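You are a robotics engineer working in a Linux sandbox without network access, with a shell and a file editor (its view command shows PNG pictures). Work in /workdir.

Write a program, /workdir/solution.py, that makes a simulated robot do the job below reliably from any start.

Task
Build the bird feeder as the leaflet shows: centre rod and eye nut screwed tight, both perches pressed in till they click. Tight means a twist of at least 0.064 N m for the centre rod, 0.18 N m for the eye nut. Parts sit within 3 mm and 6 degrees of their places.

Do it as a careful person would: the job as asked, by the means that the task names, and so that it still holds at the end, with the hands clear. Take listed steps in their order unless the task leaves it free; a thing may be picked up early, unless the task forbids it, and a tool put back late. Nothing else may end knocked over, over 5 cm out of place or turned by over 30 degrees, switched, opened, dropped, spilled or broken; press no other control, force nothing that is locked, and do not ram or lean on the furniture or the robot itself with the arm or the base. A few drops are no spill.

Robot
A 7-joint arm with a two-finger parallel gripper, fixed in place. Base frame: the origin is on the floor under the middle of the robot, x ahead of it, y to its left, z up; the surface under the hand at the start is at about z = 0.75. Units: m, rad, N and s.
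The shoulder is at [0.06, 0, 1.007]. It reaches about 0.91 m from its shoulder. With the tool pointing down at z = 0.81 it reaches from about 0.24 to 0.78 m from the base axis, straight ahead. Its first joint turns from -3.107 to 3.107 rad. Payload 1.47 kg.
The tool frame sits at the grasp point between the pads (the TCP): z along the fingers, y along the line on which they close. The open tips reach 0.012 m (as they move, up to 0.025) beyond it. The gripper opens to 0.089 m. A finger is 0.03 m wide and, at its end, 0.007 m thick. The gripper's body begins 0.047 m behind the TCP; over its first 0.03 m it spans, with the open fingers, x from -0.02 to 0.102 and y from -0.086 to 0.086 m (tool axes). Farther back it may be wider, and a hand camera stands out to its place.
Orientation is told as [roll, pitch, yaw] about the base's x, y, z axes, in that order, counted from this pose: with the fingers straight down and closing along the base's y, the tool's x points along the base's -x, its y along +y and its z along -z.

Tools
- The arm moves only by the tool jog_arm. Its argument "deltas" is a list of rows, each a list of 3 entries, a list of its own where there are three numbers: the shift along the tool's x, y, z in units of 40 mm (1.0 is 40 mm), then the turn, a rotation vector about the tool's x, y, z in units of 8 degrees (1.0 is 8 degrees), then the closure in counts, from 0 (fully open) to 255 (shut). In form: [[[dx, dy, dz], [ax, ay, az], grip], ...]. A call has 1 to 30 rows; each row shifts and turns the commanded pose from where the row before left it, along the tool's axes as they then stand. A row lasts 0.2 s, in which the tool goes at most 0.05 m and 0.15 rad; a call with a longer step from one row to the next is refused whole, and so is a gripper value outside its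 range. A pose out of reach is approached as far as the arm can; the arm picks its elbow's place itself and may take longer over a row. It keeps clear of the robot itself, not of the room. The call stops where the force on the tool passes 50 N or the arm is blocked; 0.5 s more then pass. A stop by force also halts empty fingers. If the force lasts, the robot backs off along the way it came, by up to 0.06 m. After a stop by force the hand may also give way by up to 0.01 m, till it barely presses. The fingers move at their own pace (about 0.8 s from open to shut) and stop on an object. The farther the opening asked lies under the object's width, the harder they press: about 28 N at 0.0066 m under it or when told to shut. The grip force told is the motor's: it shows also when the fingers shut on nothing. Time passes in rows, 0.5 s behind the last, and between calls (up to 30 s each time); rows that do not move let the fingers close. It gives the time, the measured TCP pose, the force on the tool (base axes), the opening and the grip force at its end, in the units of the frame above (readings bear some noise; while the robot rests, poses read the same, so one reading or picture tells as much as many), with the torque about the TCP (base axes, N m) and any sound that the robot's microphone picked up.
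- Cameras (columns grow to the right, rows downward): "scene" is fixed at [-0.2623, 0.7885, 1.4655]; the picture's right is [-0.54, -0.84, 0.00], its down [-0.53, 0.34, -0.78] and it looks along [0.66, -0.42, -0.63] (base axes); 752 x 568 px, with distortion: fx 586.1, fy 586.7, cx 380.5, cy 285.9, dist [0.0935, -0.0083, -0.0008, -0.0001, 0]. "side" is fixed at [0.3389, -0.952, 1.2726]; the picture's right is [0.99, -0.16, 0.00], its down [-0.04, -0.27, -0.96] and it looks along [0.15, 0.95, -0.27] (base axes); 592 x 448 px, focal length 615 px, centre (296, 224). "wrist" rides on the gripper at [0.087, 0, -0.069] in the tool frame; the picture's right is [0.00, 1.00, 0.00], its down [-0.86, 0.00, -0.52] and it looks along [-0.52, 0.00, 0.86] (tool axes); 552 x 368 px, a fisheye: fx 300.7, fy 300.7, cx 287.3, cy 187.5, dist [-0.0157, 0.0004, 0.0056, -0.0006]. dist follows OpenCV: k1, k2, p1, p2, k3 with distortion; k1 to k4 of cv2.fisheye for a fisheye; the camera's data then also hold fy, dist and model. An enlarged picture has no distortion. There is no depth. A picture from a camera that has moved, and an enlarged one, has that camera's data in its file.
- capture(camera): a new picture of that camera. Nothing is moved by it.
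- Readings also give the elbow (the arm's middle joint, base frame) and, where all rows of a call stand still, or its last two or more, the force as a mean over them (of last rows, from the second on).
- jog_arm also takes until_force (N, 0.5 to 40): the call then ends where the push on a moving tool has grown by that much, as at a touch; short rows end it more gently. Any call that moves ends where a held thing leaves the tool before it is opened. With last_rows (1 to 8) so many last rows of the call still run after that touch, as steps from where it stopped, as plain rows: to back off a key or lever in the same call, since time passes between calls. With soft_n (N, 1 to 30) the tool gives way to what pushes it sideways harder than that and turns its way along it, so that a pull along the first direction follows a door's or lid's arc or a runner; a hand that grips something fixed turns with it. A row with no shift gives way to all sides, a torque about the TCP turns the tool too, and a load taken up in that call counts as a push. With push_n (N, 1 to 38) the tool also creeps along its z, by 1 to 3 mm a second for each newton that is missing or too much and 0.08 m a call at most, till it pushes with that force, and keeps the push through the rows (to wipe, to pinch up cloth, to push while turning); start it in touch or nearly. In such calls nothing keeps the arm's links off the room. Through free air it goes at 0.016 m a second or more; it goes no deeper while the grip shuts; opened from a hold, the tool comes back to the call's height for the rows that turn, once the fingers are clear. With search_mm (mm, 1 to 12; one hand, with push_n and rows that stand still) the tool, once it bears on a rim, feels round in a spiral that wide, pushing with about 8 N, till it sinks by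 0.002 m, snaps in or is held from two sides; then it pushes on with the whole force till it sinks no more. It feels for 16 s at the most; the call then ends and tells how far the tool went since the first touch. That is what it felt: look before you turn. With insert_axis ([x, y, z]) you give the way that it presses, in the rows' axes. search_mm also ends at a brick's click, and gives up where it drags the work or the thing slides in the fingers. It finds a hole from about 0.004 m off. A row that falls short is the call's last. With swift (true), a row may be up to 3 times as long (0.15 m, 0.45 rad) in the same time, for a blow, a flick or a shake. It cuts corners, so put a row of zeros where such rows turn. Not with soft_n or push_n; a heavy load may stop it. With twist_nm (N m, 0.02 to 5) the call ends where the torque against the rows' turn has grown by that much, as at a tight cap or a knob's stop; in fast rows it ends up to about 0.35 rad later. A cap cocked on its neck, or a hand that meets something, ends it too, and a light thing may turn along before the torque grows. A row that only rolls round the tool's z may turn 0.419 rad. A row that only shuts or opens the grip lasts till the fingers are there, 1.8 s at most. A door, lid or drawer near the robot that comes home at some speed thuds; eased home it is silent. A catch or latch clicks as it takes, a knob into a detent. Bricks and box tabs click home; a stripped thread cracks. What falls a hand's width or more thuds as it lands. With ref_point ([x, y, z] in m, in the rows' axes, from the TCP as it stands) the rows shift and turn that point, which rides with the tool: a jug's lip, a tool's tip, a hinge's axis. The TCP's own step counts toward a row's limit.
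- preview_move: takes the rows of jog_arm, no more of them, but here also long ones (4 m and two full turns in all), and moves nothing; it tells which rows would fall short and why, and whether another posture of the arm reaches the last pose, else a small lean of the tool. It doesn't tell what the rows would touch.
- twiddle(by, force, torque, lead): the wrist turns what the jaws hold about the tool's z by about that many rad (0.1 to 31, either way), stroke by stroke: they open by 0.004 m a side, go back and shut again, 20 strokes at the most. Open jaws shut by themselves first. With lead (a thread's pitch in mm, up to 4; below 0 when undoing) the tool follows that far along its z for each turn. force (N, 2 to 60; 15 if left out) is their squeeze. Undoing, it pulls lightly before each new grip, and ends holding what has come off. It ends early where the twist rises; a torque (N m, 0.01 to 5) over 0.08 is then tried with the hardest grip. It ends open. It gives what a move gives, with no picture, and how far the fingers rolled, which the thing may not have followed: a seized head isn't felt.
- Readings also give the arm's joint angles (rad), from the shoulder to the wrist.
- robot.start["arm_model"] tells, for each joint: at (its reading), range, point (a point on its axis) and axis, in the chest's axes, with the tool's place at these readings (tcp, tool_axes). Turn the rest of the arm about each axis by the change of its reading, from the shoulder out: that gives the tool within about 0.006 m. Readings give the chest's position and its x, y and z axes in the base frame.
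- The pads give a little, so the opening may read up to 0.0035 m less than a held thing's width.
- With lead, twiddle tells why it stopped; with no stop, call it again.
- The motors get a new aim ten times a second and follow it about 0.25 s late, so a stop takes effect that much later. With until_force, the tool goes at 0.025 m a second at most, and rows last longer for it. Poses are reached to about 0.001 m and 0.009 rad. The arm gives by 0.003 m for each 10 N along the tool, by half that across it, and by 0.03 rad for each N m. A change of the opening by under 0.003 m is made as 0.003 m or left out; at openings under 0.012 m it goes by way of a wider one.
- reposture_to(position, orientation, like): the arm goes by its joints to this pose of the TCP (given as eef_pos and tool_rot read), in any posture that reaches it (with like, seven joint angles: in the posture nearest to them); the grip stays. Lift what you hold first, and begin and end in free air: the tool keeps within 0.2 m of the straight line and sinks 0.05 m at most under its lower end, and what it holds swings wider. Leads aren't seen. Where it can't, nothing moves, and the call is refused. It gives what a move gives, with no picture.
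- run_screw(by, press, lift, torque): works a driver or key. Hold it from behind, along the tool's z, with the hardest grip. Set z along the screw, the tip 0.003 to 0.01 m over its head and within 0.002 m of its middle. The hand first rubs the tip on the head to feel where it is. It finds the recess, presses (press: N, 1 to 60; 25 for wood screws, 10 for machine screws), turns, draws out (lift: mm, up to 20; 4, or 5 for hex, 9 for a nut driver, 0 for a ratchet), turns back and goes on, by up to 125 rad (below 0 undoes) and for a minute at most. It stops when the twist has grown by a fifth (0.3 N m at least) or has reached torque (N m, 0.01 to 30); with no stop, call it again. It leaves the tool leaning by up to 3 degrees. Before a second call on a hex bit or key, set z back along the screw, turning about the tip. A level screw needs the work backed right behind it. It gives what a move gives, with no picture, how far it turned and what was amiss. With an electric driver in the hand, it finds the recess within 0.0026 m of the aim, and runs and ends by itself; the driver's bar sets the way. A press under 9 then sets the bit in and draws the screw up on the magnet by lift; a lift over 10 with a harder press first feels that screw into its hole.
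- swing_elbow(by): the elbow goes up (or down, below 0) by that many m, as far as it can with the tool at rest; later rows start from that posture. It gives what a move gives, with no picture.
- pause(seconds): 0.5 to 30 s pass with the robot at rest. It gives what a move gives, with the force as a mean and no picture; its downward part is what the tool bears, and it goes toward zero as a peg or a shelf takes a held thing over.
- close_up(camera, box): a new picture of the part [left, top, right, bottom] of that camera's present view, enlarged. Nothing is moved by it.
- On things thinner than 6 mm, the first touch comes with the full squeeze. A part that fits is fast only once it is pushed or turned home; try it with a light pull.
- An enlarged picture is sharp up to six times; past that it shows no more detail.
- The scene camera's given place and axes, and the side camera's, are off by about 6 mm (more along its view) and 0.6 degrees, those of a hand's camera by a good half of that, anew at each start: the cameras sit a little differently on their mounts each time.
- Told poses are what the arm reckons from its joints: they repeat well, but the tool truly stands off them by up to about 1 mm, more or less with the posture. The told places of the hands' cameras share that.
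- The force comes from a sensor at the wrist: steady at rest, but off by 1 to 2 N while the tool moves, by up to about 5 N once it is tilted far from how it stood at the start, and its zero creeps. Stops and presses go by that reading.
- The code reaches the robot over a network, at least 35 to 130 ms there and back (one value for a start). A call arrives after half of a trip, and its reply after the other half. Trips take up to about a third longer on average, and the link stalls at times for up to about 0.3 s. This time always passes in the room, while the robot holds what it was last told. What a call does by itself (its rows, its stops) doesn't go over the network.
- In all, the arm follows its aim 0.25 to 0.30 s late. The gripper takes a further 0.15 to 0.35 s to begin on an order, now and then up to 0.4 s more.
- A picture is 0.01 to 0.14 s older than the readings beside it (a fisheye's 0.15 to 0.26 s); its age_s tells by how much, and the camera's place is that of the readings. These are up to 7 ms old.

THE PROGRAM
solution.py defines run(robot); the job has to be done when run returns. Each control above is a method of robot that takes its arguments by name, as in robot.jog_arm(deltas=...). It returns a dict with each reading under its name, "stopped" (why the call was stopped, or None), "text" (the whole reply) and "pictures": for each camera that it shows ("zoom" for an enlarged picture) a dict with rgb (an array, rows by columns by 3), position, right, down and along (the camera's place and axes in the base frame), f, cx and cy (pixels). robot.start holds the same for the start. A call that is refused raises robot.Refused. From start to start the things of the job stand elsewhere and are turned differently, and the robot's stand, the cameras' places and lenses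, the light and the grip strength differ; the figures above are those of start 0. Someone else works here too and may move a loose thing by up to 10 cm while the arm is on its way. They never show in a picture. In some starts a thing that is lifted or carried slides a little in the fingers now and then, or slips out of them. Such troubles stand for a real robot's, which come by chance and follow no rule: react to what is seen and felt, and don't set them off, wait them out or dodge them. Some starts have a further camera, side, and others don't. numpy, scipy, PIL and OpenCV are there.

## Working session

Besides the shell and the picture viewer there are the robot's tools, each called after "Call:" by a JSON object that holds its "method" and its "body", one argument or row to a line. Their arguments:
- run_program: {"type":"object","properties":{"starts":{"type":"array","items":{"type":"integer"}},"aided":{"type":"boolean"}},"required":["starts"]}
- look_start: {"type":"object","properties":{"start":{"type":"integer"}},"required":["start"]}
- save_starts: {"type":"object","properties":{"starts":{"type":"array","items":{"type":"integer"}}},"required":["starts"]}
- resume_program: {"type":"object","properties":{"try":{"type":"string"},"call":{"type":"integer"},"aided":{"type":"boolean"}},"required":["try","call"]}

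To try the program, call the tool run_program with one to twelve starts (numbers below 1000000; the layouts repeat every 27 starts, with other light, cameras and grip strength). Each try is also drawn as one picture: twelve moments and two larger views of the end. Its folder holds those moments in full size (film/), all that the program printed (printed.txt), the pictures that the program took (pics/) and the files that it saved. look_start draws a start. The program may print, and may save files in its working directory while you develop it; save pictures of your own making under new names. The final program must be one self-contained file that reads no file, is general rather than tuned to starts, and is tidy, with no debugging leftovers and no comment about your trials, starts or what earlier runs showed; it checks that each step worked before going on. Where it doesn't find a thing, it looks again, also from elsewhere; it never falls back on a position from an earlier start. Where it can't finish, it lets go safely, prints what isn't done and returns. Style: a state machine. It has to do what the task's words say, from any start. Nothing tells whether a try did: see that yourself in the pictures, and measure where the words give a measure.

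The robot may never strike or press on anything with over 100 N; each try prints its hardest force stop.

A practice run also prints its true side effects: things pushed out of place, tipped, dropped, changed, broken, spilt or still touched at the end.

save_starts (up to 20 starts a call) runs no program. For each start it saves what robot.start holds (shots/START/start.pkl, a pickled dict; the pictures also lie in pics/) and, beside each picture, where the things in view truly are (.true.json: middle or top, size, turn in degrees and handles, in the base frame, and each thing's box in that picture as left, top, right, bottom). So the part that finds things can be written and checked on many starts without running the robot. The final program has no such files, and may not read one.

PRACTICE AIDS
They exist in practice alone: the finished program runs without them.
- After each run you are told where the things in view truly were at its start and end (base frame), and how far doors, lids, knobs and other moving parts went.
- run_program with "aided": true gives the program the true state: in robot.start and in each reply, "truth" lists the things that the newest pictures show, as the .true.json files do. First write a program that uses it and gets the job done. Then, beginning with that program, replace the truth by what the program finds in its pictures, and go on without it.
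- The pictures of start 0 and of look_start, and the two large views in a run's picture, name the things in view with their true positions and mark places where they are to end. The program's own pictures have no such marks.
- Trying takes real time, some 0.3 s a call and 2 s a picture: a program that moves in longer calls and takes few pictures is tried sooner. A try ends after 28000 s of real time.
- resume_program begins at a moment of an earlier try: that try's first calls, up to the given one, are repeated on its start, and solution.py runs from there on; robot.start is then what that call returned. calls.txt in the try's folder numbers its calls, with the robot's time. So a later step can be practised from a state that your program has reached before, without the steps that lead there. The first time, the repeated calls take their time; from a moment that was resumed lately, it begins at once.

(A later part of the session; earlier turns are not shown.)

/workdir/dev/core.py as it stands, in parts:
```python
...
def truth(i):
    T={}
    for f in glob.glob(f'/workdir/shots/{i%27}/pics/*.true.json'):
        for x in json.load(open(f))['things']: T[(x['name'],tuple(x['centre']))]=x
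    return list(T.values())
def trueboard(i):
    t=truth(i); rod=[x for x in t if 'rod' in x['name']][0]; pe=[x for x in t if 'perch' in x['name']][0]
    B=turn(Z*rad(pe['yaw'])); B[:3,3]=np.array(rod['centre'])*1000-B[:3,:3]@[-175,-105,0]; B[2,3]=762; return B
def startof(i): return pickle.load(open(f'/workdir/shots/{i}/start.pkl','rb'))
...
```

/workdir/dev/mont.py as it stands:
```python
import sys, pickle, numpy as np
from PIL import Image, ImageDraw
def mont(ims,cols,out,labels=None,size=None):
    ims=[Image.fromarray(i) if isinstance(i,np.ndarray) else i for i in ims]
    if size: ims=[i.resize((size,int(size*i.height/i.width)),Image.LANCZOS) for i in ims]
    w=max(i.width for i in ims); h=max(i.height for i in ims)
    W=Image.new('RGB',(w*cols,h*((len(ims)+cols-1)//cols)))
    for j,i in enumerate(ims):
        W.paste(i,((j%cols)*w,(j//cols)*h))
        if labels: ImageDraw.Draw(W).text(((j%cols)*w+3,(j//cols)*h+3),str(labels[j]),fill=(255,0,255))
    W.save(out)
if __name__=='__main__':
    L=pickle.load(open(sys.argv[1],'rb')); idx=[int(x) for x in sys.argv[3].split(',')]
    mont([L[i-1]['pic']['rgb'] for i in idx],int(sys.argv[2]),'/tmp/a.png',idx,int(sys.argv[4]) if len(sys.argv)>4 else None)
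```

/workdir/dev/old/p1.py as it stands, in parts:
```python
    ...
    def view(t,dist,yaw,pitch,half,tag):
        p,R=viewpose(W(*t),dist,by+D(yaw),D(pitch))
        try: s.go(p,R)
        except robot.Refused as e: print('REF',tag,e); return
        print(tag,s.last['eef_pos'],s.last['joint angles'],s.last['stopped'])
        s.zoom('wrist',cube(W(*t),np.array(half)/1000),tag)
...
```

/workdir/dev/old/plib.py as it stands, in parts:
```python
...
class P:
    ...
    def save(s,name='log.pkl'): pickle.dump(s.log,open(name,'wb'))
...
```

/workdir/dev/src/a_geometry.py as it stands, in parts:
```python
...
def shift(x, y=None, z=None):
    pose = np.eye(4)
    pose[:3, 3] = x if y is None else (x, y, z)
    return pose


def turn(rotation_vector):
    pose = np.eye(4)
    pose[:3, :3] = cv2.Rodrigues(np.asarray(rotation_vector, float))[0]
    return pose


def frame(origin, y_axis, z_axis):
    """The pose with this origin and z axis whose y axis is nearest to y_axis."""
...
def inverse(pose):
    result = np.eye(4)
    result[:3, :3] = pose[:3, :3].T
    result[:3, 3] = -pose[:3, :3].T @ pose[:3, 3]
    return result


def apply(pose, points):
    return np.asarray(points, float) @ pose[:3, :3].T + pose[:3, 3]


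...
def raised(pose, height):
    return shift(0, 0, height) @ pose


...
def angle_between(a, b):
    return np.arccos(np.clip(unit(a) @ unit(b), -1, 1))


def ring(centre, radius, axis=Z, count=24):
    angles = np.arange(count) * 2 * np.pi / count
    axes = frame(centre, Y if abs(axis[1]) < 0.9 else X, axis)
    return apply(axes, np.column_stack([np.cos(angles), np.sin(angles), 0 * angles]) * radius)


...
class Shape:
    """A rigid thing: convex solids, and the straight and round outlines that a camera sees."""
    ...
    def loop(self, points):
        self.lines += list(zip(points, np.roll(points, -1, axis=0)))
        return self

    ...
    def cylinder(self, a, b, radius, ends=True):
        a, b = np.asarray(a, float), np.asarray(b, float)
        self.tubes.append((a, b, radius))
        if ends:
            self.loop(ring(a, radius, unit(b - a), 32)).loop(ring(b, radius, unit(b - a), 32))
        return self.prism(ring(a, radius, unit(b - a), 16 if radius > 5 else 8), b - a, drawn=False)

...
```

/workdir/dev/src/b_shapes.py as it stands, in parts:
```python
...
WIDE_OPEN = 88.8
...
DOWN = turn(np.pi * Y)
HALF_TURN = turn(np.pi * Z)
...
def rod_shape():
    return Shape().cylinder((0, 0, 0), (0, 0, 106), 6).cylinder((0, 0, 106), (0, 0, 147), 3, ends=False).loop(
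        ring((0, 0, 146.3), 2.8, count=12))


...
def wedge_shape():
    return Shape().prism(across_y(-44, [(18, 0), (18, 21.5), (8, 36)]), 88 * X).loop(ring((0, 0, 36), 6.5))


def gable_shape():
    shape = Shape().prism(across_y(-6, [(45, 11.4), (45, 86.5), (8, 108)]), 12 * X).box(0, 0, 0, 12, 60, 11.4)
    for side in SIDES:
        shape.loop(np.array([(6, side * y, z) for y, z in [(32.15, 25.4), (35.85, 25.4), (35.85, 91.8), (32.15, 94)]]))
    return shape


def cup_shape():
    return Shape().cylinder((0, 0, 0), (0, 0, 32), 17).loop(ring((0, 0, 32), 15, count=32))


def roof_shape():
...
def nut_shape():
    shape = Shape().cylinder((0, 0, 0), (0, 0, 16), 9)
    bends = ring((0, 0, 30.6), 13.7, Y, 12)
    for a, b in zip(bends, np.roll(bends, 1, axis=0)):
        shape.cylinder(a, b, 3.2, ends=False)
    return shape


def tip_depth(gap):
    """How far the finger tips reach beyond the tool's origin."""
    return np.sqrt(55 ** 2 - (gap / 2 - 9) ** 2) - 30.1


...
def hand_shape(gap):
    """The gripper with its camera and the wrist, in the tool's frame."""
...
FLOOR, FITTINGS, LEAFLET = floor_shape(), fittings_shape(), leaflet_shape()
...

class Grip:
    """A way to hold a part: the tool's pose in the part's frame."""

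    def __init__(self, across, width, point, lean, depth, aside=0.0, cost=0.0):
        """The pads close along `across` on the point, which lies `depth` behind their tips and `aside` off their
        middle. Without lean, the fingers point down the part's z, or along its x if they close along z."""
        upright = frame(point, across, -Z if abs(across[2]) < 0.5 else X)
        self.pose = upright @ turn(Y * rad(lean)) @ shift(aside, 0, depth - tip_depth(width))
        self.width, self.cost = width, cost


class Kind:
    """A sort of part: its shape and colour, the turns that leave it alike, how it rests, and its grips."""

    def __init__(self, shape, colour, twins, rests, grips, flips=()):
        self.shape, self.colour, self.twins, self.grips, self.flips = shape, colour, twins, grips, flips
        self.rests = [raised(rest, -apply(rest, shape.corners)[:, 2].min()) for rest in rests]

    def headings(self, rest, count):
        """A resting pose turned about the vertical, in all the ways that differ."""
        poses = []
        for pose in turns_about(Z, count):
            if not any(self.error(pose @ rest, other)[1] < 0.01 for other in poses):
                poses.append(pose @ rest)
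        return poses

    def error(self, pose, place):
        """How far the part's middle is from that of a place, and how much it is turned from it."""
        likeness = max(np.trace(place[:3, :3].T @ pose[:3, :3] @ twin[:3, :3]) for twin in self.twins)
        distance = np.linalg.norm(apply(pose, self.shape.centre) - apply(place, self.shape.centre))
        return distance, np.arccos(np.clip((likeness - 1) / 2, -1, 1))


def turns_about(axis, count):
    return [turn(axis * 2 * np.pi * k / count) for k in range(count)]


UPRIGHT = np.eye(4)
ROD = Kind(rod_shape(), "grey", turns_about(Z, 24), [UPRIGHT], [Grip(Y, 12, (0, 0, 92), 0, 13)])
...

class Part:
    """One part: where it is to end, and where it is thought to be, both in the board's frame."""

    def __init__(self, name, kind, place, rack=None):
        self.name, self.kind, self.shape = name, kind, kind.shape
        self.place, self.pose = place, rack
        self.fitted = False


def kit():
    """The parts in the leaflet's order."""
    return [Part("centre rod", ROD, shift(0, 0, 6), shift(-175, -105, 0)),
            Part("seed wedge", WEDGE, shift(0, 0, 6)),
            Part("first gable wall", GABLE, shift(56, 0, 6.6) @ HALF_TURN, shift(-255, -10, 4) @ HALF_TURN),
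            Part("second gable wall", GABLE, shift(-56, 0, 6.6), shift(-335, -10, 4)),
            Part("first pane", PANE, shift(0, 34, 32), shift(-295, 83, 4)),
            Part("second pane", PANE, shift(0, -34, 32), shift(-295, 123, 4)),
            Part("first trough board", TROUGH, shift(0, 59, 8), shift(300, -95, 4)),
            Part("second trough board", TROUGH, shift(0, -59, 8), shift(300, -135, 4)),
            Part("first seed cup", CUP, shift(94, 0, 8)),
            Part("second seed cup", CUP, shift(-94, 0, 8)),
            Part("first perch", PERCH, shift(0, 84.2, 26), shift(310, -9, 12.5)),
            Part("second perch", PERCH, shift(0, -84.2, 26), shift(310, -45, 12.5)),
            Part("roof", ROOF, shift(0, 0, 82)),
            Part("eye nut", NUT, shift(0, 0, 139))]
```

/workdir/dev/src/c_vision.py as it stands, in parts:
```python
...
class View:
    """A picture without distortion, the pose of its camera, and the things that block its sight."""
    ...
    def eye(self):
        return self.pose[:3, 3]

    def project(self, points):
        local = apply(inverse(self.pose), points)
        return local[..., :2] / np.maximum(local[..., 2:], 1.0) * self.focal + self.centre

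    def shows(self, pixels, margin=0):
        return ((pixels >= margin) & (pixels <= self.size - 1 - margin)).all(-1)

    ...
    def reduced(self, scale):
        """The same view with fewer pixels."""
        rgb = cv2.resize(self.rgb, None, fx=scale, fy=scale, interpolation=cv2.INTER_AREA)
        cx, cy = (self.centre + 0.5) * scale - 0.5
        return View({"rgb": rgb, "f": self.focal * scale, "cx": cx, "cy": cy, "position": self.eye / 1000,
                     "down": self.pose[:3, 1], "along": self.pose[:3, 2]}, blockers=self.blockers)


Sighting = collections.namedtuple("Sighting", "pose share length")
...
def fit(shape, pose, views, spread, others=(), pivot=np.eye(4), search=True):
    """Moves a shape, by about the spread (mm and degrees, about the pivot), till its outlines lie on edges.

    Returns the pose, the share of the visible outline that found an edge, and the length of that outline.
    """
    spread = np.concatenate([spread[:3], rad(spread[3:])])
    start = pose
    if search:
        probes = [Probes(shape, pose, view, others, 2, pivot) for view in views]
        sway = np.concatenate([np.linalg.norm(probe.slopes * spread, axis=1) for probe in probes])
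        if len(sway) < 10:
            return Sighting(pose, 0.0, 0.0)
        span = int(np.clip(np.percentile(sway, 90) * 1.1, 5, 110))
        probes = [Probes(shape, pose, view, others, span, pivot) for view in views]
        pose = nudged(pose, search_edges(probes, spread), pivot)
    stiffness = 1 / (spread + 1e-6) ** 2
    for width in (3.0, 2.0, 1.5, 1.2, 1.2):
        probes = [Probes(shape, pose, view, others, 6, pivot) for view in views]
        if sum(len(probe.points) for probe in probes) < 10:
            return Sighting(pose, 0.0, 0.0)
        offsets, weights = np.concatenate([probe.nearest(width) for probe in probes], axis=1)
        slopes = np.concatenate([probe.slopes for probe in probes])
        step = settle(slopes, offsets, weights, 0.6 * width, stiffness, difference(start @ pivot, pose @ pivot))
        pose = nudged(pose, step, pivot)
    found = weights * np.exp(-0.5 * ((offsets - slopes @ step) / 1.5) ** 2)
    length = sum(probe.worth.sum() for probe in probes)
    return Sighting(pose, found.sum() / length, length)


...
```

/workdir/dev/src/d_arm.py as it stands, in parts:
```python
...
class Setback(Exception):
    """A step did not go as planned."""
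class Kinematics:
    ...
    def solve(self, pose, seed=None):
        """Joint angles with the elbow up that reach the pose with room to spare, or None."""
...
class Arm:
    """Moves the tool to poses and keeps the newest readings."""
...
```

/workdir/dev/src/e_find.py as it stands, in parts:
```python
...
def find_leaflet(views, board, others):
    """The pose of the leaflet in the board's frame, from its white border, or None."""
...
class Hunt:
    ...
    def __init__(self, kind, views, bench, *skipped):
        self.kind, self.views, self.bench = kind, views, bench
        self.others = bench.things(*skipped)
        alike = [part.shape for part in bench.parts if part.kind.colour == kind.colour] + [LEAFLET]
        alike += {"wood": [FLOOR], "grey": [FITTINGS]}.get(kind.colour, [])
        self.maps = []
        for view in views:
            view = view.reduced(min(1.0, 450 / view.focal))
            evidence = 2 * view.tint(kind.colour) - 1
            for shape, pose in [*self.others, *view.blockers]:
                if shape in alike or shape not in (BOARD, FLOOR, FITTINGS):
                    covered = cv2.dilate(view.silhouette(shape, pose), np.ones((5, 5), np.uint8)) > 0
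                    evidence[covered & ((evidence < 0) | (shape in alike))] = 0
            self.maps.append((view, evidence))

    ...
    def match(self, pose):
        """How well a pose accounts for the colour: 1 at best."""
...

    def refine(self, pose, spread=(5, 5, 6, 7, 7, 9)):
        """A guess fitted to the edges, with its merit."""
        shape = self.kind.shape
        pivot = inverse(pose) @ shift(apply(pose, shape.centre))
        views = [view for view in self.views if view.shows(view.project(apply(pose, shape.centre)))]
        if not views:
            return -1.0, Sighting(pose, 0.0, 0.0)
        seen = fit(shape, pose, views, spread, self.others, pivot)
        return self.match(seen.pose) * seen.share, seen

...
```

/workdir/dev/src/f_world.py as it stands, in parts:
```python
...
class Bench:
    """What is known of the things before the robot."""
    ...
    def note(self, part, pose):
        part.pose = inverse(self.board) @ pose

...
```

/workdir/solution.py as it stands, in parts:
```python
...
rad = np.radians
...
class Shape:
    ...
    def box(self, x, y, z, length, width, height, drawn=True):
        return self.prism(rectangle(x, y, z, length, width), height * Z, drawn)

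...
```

View /tmp/a.png

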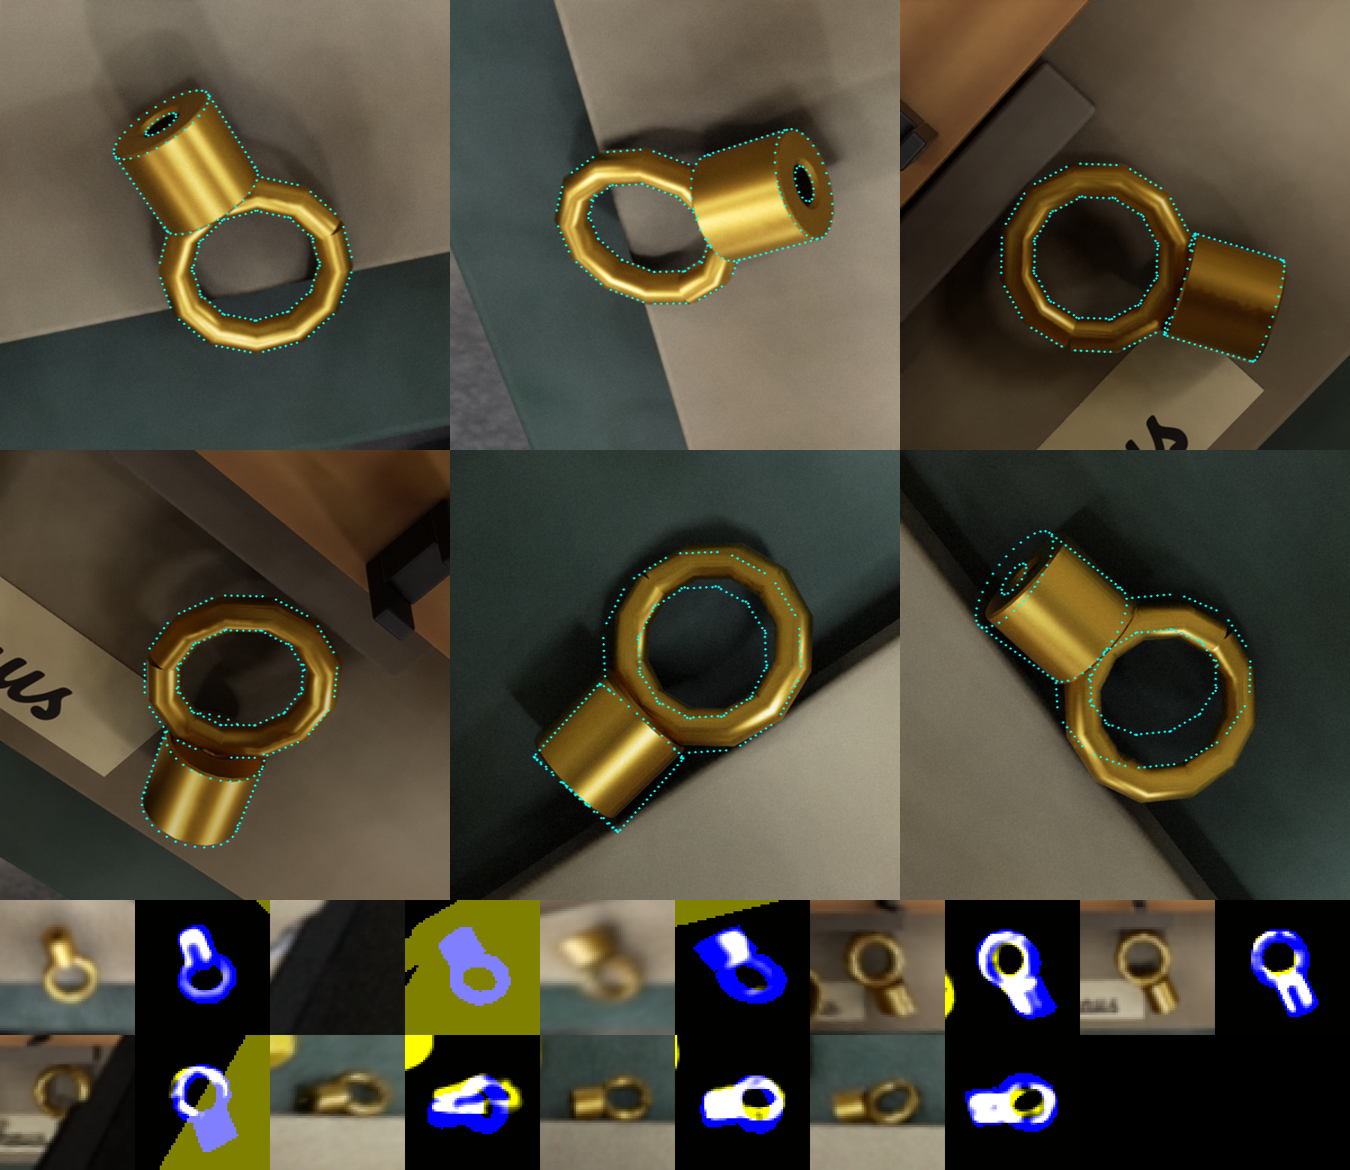

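```bash
cd /workdir/dev; python - <<'EOF'
s=open('src/e_find.py').read()
s=s.replace('''            view = view.reduced(min(1.0, 450 / view.focal))
            evidence = 2 * view.tint(kind.colour) - 1
''','''            view = view.reduced(min(1.0, 700 / view.focal))
            tint = cv2.morphologyEx(view.tint(kind.colour), cv2.MORPH_CLOSE, np.ones((3, 3), np.uint8))
            view.tones = np.dstack([0.15 * cv2.GaussianBlur(tint, (0, 0), 1.0)] * 3)
            evidence = 2 * tint - 1
''')
a=s.index("    def refine("); 
s=s[:a]+'''    def fitted(self, pose, views, spread):
        shape = self.kind.shape
        centre = apply(pose, shape.centre)
        views = [view for view in views if view.shows(view.project(centre))]
        return fit(shape, pose, views, spread, self.others, inverse(pose) @ shift(centre))

    def best(self, near=None, extra=()):
        """The likeliest pose of such a part, near a point if one is given, or None."""
        leads = [lead for lead in self.leads() if near is None or np.linalg.norm(lead[0] - near) < 130]
        guesses = sorted((pose for lead in leads for pose in self.guesses(*lead)), key=lambda pose: -self.match(pose))
        guesses = [*extra, *guesses[:6]]
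        patches = [view for view, _ in self.maps]
        for keep, spread in ((4, (5, 5, 8, 12, 12, 10)), (3, (3, 3, 5, 12, 12, 6))):
            moved = [self.fitted(pose, patches, spread).pose for pose in guesses]
            guesses = [max(pair, key=self.match) for pair in zip(guesses, moved)]
            guesses = sorted(guesses, key=lambda pose: -self.match(pose))[:keep]
        sightings = [self.fitted(pose, self.views, (1.5, 1.5, 2, 3, 3, 3)) for pose in [*guesses, *extra]]
        merits = [self.match(seen.pose) * seen.share for seen in sightings]
        if max(merits, default=0) < 0.1:
            return None
        seen = sightings[np.argmax(merits)]
        rivals = [self.fitted(seen.pose @ flip, self.views, (1, 1, 1, 2, 2, 2)) for flip in self.kind.flips]
        seen = max([seen, *rivals], key=lambda rival: (rival.share - 0.45) * rival.length)
        self.dbg = (float(round(max(merits), 2)), float(round(seen.share, 2)), len(leads))
        return seen.pose


'''
open('src/e_find.py','w').write(s)
s=open('src/c_vision.py').read()
s=s.replace('''    start = pose
    if search:''','''    start = pose
    if not views:
        return Sighting(pose, 0.0, 0.0)
    if search:''')
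open('src/c_vision.py','w').write(s)
s=open('src/b_shapes.py').read()
s=s.replace("bends = ring((0, 0, 30.6), 13.7, Y, 12)","bends = ring((0, 0, 30.5), 13.8, Y, 12)").replace("shape.cylinder(a, b, 3.2, ends=False)\n    return shape","shape.cylinder(a, b, 2.6, ends=False)\n    return shape.loop(ring((0, 0, 0), 3, count=12))")
open('src/b_shapes.py','w').write(s)
EOF
python t7.py && python - <<'EOF'
from PIL import Image
a=Image.open('/tmp/a.png'); a.resize((a.width*3//4,a.height*3//4),Image.LANCZOS).save('/tmp/a.png')
EOF
```

```text
(0.52, 0.63, 2) 106 106.24429958316153 [-1.33  0.31 -0.73]Traceback (most recent call last):
  File "/workdir/dev/t7.py", line 8, in <module>
    V=[mk(q) for q in L['wide']]; h=Hunt(NUT,V,b); print(h.match(T),h.refine(T)[0],h.refine(T)[1][1:])
                                                                    ^^^^^^^^
AttributeError: 'Hunt' object has no attribute 'refine'
```

```bash
cd /workdir/dev; sed -i 's/,h.refine(T)\[0\],h.refine(T)\[1\]\[1:\]//' t7.py; python t7.py && python - <<'EOF'
from PIL import Image
a=Image.open('/tmp/a.png'); a.resize((a.width*3//4,a.height*3//4),Image.LANCZOS).save('/tmp/a.png')
EOF
python t6.py 010_start0 010_start1 010_start2 | grep -v leaflet; python t7.py >/dev/null
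```

```text
(0.52, 0.63, 2) 106 106.24429958316153 [-1.33  0.31 -0.73]
-0.38550850919144203
(0.5, 0.59, 2) 91 90.40021516163141 [ 0.42 -0.97  0.04]
0.041760621354652194
(0.49, 0.58, 2) 90 93.85207384460692 [1.08 0.88 1.46]
0.15944182461507506
nut [15.46  8.91 30.18 13.48  2.79  2.42] 0.66
  roof roof 0 [-1.6  2.7  0.5] 1 0.72 0.77 2 | [-1.5  1.1 -0.2] 0 0.73 0.74 2 0.5 1.1
  ed wedge edge 0 [-1.3  2.7  0.6] 1 0.44 0.63 1 | [-1.8  0.5  0.7] 1 0.71 0.78 2 0.2 0.7
  seed cup  cup 0 [-0.4  3.6  3.4] 2 0.61 0.72 4 | [-1.7  0.7  0.4] 1 0.6 0.72 2 0.9 0.8
  seed cup  cup 0 [-0.5  3.6  1.4] 9 0.41 0.6 2 | [-1.4  0.5 -0.1] 1 0.67 0.76 2 0.8 0.8
eye nut NOT FOUND
  roof roof 0 [1.4 0.  0. ] 0 0.85 0.91 2 | [ 0.8 -0.9 -0. ] 0 0.76 0.78 2 0.6 1.1
  ed wedge edge 0 [1.6 1.1 1.5] 0 0.59 0.76 2 | [ 0.9 -1.   0.3] 1 0.55 0.82 2 0.6 0.7
  seed cup  cup 90 [ 1.5 -0.1  2.3] 84 0.71 0.79 8 | [ 0.8 -0.8  0.6] 90 0.59 0.66 2 1.2 0.8
  seed cup  cup 0 [ 0.5  2.3 -1.3] 2 0.41 0.73 7 | [ 1.1 -0.4  0.1] 0 0.62 0.75 2 1.2 0.9
eye nut NOT FOUND
  roof roof 0 [2.7 4.1 2.2] 0 0.67 0.72 2 | [1.4 0.1 0.2] 0 0.84 0.86 2 0.6 1.2
  ed wedge edge 0 [1.8 1.  3.1] 3 0.44 0.77 1 | [1.5 1.2 1.8] 1 0.68 0.82 2 0.2 0.8
  seed cup  cup 90 [1.3 3.1 1.7] 90 0.55 0.65 7 | [1.  0.5 1.9] 90 0.72 0.79 3 1.1 0.8
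  seed cup  cup 0 [ 4.   1.4 -1.2] 3 0.41 0.71 5 | [1.2 1.  1.2] 1 0.62 0.67 2 0.9 0.8
eye nut NOT FOUND
```

```bash
cd /workdir/dev; python - <<'EOF'
from PIL import Image
a=Image.open('/tmp/a.png'); a.resize((a.width*4//5,a.height*4//5),Image.LANCZOS).save('/tmp/a.png')
EOF
```

```text
(no output)
```

View /tmp/a.png

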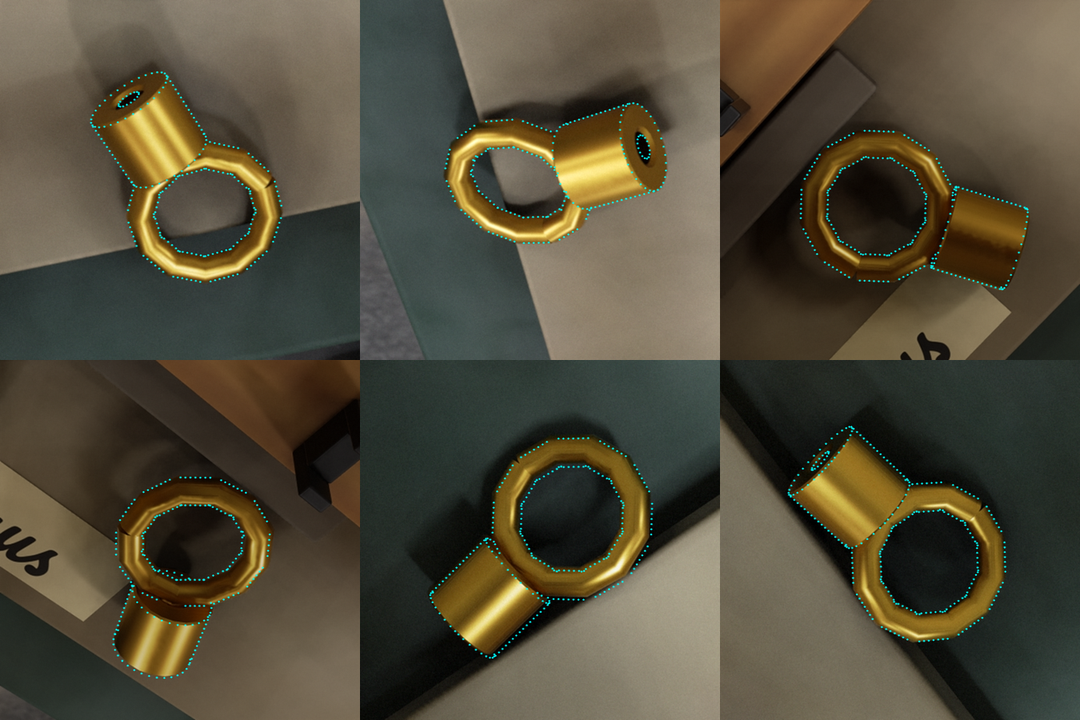

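```bash
cd /workdir/dev; python - <<'EOF'
s=open('src/b_shapes.py').read()
s=s.replace("bends = ring((0, 0, 30.5), 13.8, Y, 12)","bends = ring((0, 0, 30.3), 13.6, Y, 12)").replace("shape.cylinder(a, b, 2.6, ends=False)","shape.cylinder(a, b, 2.8, ends=False)")
a=s.index("class Grip:"); b=s.index("class Kind:")
s=s[:a]+'''Grip = collections.namedtuple("Grip", "pose width cost")


def grips(across, width, point, lean=0, depth=0.0, aside=0.0, cost=0.0):
    """The two tool poses, in a part's frame, whose pads close along `across` on a point.

    The point lies `depth` behind the tips and `aside` off the pads' middle. Without lean (degrees), the
    fingers point down the part's z, or along its x if they close along z.
    """
    upright = frame(point, across, -Z if abs(across[2]) < 0.5 else X)
    pose = upright @ turn(Y * rad(lean)) @ shift(aside, 0, depth - tip_depth(width))
    return [Grip(pose, width, cost), Grip(pose @ HALF_TURN, width, cost)]


def corner_grips(across, width, corner, lean, cost=0.0):
    """Grips by the place of the pads' lowest corner, or without lean by the middle of their tips."""
    return grips(across, width, corner, lean, aside=16 * np.sign(lean), cost=cost)


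def joined(lists):
    return [item for items in lists for item in items]


'''+s[b:]
a=s.index("UPRIGHT = np.eye(4)"); b=s.index("class Part:")
s=s[:a]+'''UPRIGHT, ON_SIDE = np.eye(4), turn(X * rad(90))

ROD = Kind(rod_shape(), "grey", turns_about(Z, 24), [UPRIGHT], grips(Y, 12, (0, 0, 80)))

WEDGE = Kind(wedge_shape(), "wood", turns_about(Z, 2), [UPRIGHT], joined(
    [corner_grips(Y, 36, (x, 0, 6.5), lean, cost=x / 60) for x in (22, 30, 37) for lean in (15, 25, 35, 45)]
    + [grips(Y, 36, (x, 0, 6), cost=x / 40) for x in (0, 25)]))

GABLE = Kind(gable_shape(), "wood", [UPRIGHT], [UPRIGHT], joined(
    grips(X, 12, (0, y, z), lean, cost=abs(y) / 60 + (z - 80) / 30)
    for y in (-18, 0, 18) for z in (80, 86, 92) for lean in (-20, 0, 20)))

PANE = Kind(Shape().box(0, 0, 0, 107, 3, 60), "blue", turns_about(Z, 2), [UPRIGHT], joined(
    corner_grips(Y, 3, (x, 0, z), lean, cost=abs(x) / 60 + (z - 40) / 20)
    for x in (0, 14, 22, 28) for z in (40, 45, 50) for lean in (0, 12, 24, 36)))

TROUGH = Kind(Shape().box(0, 0, 0, 124, 6, 28), "green", turns_about(Z, 2), [UPRIGHT], joined(
    grips(Y, 6, (x, 0, 10 + 16 * np.sin(rad(lean))), lean, cost=(x - 66) / 4)
    for x in (66, 68, 70) for lean in (15, 20, 25, 30)))

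CUP = Kind(cup_shape(), "gold", turns_about(Z, 24), [UPRIGHT, ON_SIDE], joined(
    [grips(Y, 34, (0, 0, 14))]
    + [grips(Y, 34, (0, 0, z), lean, depth=7, cost=0.3) for z in (20, 24) for lean in (15, 30, 40, 50, 60)]
    + [grips(Y, 34, (0, 0, 16), 90, depth=9), grips(Z, 32, (0, 0, 16), depth=9, cost=0.5)]),
    flips=[shift(0, 0, 32) @ DOWN])

PERCH = Kind(Shape().cylinder(-85 * X, 85 * X, 4.5), "wood",
             [half @ roll for half in turns_about(Z, 2) for roll in turns_about(X, 36)], [UPRIGHT],
             grips(Y, 9, (0, 0, 0), depth=4.5))

ROOF = Kind(roof_shape(), "green", turns_about(Z, 2), [UPRIGHT], joined(
    corner_grips(Y, 16, (x, 0, 41.5), lean, cost=abs(x) / 40)
    for x in (0, 20, 40, 60) for lean in (0, 12, 24, 36)))

NUT = Kind(nut_shape(), "gold", turns_about(Z, 2), [UPRIGHT, ON_SIDE], grips(Y, 5.6, (0, 0, 19)))


'''+s[b:]
a=s.index("class Part:")
s=s[:a]+'''class Part:
    """One part: where it is to end, and where it is thought to be, both in the board's frame.

    On its way down it can first touch at `entry` above its place, and it is let go at `release` above it.
    """

    def __init__(self, name, kind, place, entry, release=0.0, rack=None):
        self.name, self.kind, self.shape = name, kind, kind.shape
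        self.place, self.entry, self.release, self.pose = place, entry, release, rack
        self.fitted = False


def kit():
    """The parts in the leaflet's order."""
    return [Part("centre rod", ROD, shift(0, 0, 6), 10, rack=shift(-175, -105, 0)),
            Part("seed wedge", WEDGE, shift(0, 0, 6), 147, 7),
            Part("first gable wall", GABLE, shift(56, 0, 6.6) @ HALF_TURN, 11.4, rack=shift(-255, -10, 4) @ HALF_TURN),
            Part("second gable wall", GABLE, shift(-56, 0, 6.6), 11.4, rack=shift(-335, -10, 4)),
            Part("first pane", PANE, shift(0, 34, 32), 69, rack=shift(-295, 83, 4)),
            Part("second pane", PANE, shift(0, -34, 32), 69, rack=shift(-295, 123, 4)),
            Part("first trough board", TROUGH, shift(0, 59, 8), 10, 3, rack=shift(300, -95, 4)),
            Part("second trough board", TROUGH, shift(0, -59, 8), 10, 3, rack=shift(300, -135, 4)),
            Part("first seed cup", CUP, shift(94, 0, 8), 10),
            Part("second seed cup", CUP, shift(-94, 0, 8), 10),
            Part("first perch", PERCH, shift(0, 84.2, 28), 9, rack=shift(310, -9, 12.5)),
            Part("second perch", PERCH, shift(0, -84.2, 28), 9, rack=shift(310, -45, 12.5)),
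            Part("roof", ROOF, shift(0, 0, 82), 38),
            Part("eye nut", NUT, shift(0, 0, 139), 14)]


'''
open('src/b_shapes.py','w').write(s)
EOF
cat > src/h_plan.py <<'EOF'
# ----------------------------------------------------------------------------------------------
# Choosing grips
# ----------------------------------------------------------------------------------------------
Stance = collections.namedtuple("Stance", "cost pose opening")
Plan = collections.namedtuple("Plan", "cost grip take put final")


class Planner:
    """Chooses how to take a part and how to set it down, within reach and clear of all things."""

    STEEPEST = rad(68)

    def __init__(self, arm, bench):
        self.arm, self.bench = arm, bench

    def stance(self, part, grip, pose, margins, rise, bound=np.inf):
        """The best of the equal poses of a part for this grip, with the opening for it, or None.

        The open fingers keep one of the margins from the part, and the hand can rise so far straight up.
        """
        things = self.bench.things(part)
        choices = []
        for twin in part.kind.twins:
            tool = pose @ twin @ grip.pose
            lean = angle_between(tool[:3, 2], -Z)
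            if lean < self.STEEPEST:
                choices.append(((lean / rad(35)) ** 2 + 1.5 * max(-tool[2, 0], 0), pose @ twin, tool))
        best = None
        for cost, turned, tool in sorted(choices, key=lambda choice: choice[0]):
            if cost >= bound - 0.02:
                break
            for margin in margins:
                opening = min(round(grip.width + 2 * margin), int(WIDE_OPEN))
                room = 8.0
                for height in np.arange(0, rise + 1, 12):
                    room = self.bench.room(hand_shape(opening), raised(tool, height), things, room)
                    if room < 0.4:
                        break
                total = cost + 1.5 / room - 1.5 / 8 + 4 / margin - 4 / margins[0] if room >= 0.4 else np.inf
                if total < bound:
                    total += self.strain(tool, rise)
                if total < bound:
                    best, bound = Stance(total, turned, opening), total
                if room > 4:
                    break
        return best

    def strain(self, tool, rise):
        """The cost of a pose for the arm: without bounds where it is out of reach."""
        low = self.arm.kinematics.solve(tool)
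        high = None if low is None else self.arm.kinematics.solve(raised(tool, rise), low)
        if high is None or abs(high[6] - low[6]) > 1:
            return np.inf
        return 2 * max(0.95 - high[3], 0) + max(abs(low[6]) - 2.5, 0) + 0.3 * max(abs(low[4]) - 0.8, 0)

    def take(self, part, grip, pose, bound=np.inf):
        return self.stance(part, grip, pose, (8, 5, 3), 48, bound)

    def put(self, part, grip, pose, rise, bound=np.inf):
        return self.stance(part, grip, pose, (2,), rise, bound)

    def direct(self, part, pose):
        """The best plan that takes a part from this pose to its place in one grip, or None."""
        best = None
        goal = self.bench.board @ raised(part.place, part.release)
        for grip in sorted(part.kind.grips, key=lambda grip: grip.cost):
            bound = (np.inf if best is None else best.cost) - grip.cost
            take = self.take(part, grip, pose, bound)
            put = take and self.put(part, grip, goal, part.entry + 20, bound - take.cost)
            if put:
                best = Plan(grip.cost + take.cost + put.cost, grip, take, put, True)
        return best

    def plan(self, part):
        plan = self.direct(part, self.bench.pose(part))
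        if plan is None:
            raise Setback("no grip was found")
        return plan


EOF
cat > t8.py <<'EOF'
from core import *
class R: pass
def setup(i):
    r=R(); r.start=startof(i); arm=Arm(r); b=Bench(); b.board=trueboard(i); used=[]
    for p in b.parts:
        if p.pose is None:
            t=[x for x in truth(i) if p.name.split()[-1] in x['name'] and x['centre'] not in used][0]; used.append(t['centre'])
            T=turn(Z*rad(t['yaw']))
            if t['tilt']>60: T=T@(turn(X*rad(t['tilt'])) if p.kind is NUT else turn(Y*rad(t['tilt'])))
            T[:3,3]=np.array(t['centre'])*1000-T[:3,:3]@p.shape.centre; b.note(p,T)
    sv=View(r.start['pictures']['scene']); sv.pose=b.board@inverse(fit(FLOOR,b.board,[sv],(14,14,8,.5,.5,.7)).pose)@sv.pose
    f=f'/tmp/leaf{i}.npy'
    if not os.path.exists(f): np.save(f,find_leaflet([sv],b.board,b.things()))
    b.leaflet=np.load(f)
    return arm,b
def desc(b,plan):
    g=plan.grip.pose; tip=apply(g,(0,0,tip_depth(plan.grip.width)))
    return f'cost {plan.cost:.2f} tip {tip.round(0)} z {g[:3,2].round(2)} camup {g[2,0]:.1f} take {plan.take.cost:.2f}/{plan.take.opening} put {plan.put.cost:.2f} final {plan.final}'
if __name__=='__main__':
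  for i in map(int,sys.argv[1:]):
    arm,b=setup(i); pl=Planner(arm,b)
    for p in b.parts:
        t=time.time()
        try: print(i,p.name,desc(b,pl.plan(p)),round(time.time()-t,1))
        except Setback as e: print(i,p.name,e,round(time.time()-t,1))
        p.pose=p.place
EOF
python t8.py 0 1
```

```text
0 centre rod cost 0.00 tip [ 0.  0. 80.] z [ 0.  0. -1.] camup 0.0 take 0.00/28 put 0.00 final True 0.0
0 seed wedge cost 3.42 tip [15.  0. 13.] z [-0.42  0.   -0.91] camup -0.4 take 1.14/52 put 1.77 final True 0.4
0 first gable wall cost 0.39 tip [  0. -18.  80.] z [ 0.  0. -1.] camup 0.0 take 0.00/28 put 0.09 final True 0.1
0 second gable wall cost 0.39 tip [  0. -18.  80.] z [ 0.  0. -1.] camup 0.0 take 0.00/28 put 0.09 final True 0.1
0 first pane cost 0.88 tip [28.  0. 40.] z [ 0.  0. -1.] camup 0.0 take 0.16/19 put 0.25 final True 0.4
0 second pane cost 1.83 tip [ 7.  0. 47.] z [-0.41  0.   -0.91] camup 0.4 take 0.91/19 put 0.55 final True 1.1
0 first trough board cost 2.12 tip [70.  0. 15.] z [-0.34  0.   -0.94] camup 0.3 take 0.36/22 put 0.76 final True 0.4
0 second trough board cost 2.12 tip [70.  0. 15.] z [-0.34  0.   -0.94] camup 0.3 take 0.36/22 put 0.76 final True 0.4
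0 first seed cup cost 0.17 tip [ 0.  0. 14.] z [ 0.  0. -1.] camup 0.0 take 0.01/50 put 0.16 final True 0.3
0 second seed cup cost 0.92 tip [-2.  0. 17.] z [-0.26  0.   -0.97] camup 0.3 take 0.18/50 put 0.44 final True 2.2
0 first perch cost 0.66 tip [ 0.  0. -4.] z [ 0.  0. -1.] camup 0.0 take 0.18/25 put 0.48 final True 0.2
0 second perch cost 0.36 tip [ 0.  0. -4.] z [ 0.  0. -1.] camup 0.0 take 0.00/25 put 0.36 final True 0.1
0 roof cost 0.98 tip [-15.   0.  48.] z [-0.41  0.   -0.91] camup 0.4 take 0.47/32 put 0.51 final True 0.1
0 eye nut no grip was found 0.0
1 centre rod cost 0.00 tip [ 0.  0. 80.] z [ 0.  0. -1.] camup 0.0 take 0.00/28 put 0.00 final True 0.0
1 seed wedge cost 3.43 tip [15.  0. 13.] z [-0.42  0.   -0.91] camup -0.4 take 1.15/52 put 1.77 final True 0.6
1 first gable wall cost 0.39 tip [  0. -18.  80.] z [ 0.  0. -1.] camup 0.0 take 0.00/28 put 0.09 final True 0.1
1 second gable wall cost 0.39 tip [  0. -18.  80.] z [ 0.  0. -1.] camup 0.0 take 0.00/28 put 0.09 final True 0.1
1 first pane cost 0.71 tip [28.  0. 40.] z [ 0.  0. -1.] camup 0.0 take 0.00/19 put 0.25 final True 0.3
1 second pane cost 0.71 tip [28.  0. 40.] z [ 0.  0. -1.] camup 0.0 take 0.00/19 put 0.25 final True 0.3
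1 first trough board cost 2.12 tip [70.  0. 15.] z [-0.34  0.   -0.94] camup 0.3 take 0.36/22 put 0.76 final True 0.4
1 second trough board cost 2.12 tip [70.  0. 15.] z [-0.34  0.   -0.94] camup 0.3 take 0.36/22 put 0.76 final True 0.4
1 first seed cup cost 0.17 tip [ 0.  0. 14.] z [ 0.  0. -1.] camup 0.0 take 0.01/50 put 0.16 final True 0.2
1 second seed cup no grip was found 0.5
1 first perch cost 0.43 tip [ 0.  0. -4.] z [ 0.  0. -1.] camup 0.0 take 0.07/25 put 0.36 final True 0.1
1 second perch cost 0.36 tip [ 0.  0. -4.] z [ 0.  0. -1.] camup 0.0 take 0.00/25 put 0.36 final True 0.1
1 roof cost 0.03 tip [ 0.  0. 42.] z [ 0.  0. -1.] camup 0.0 take 0.00/32 put 0.03 final True 0.0
1 eye nut no grip was found 0.0
```

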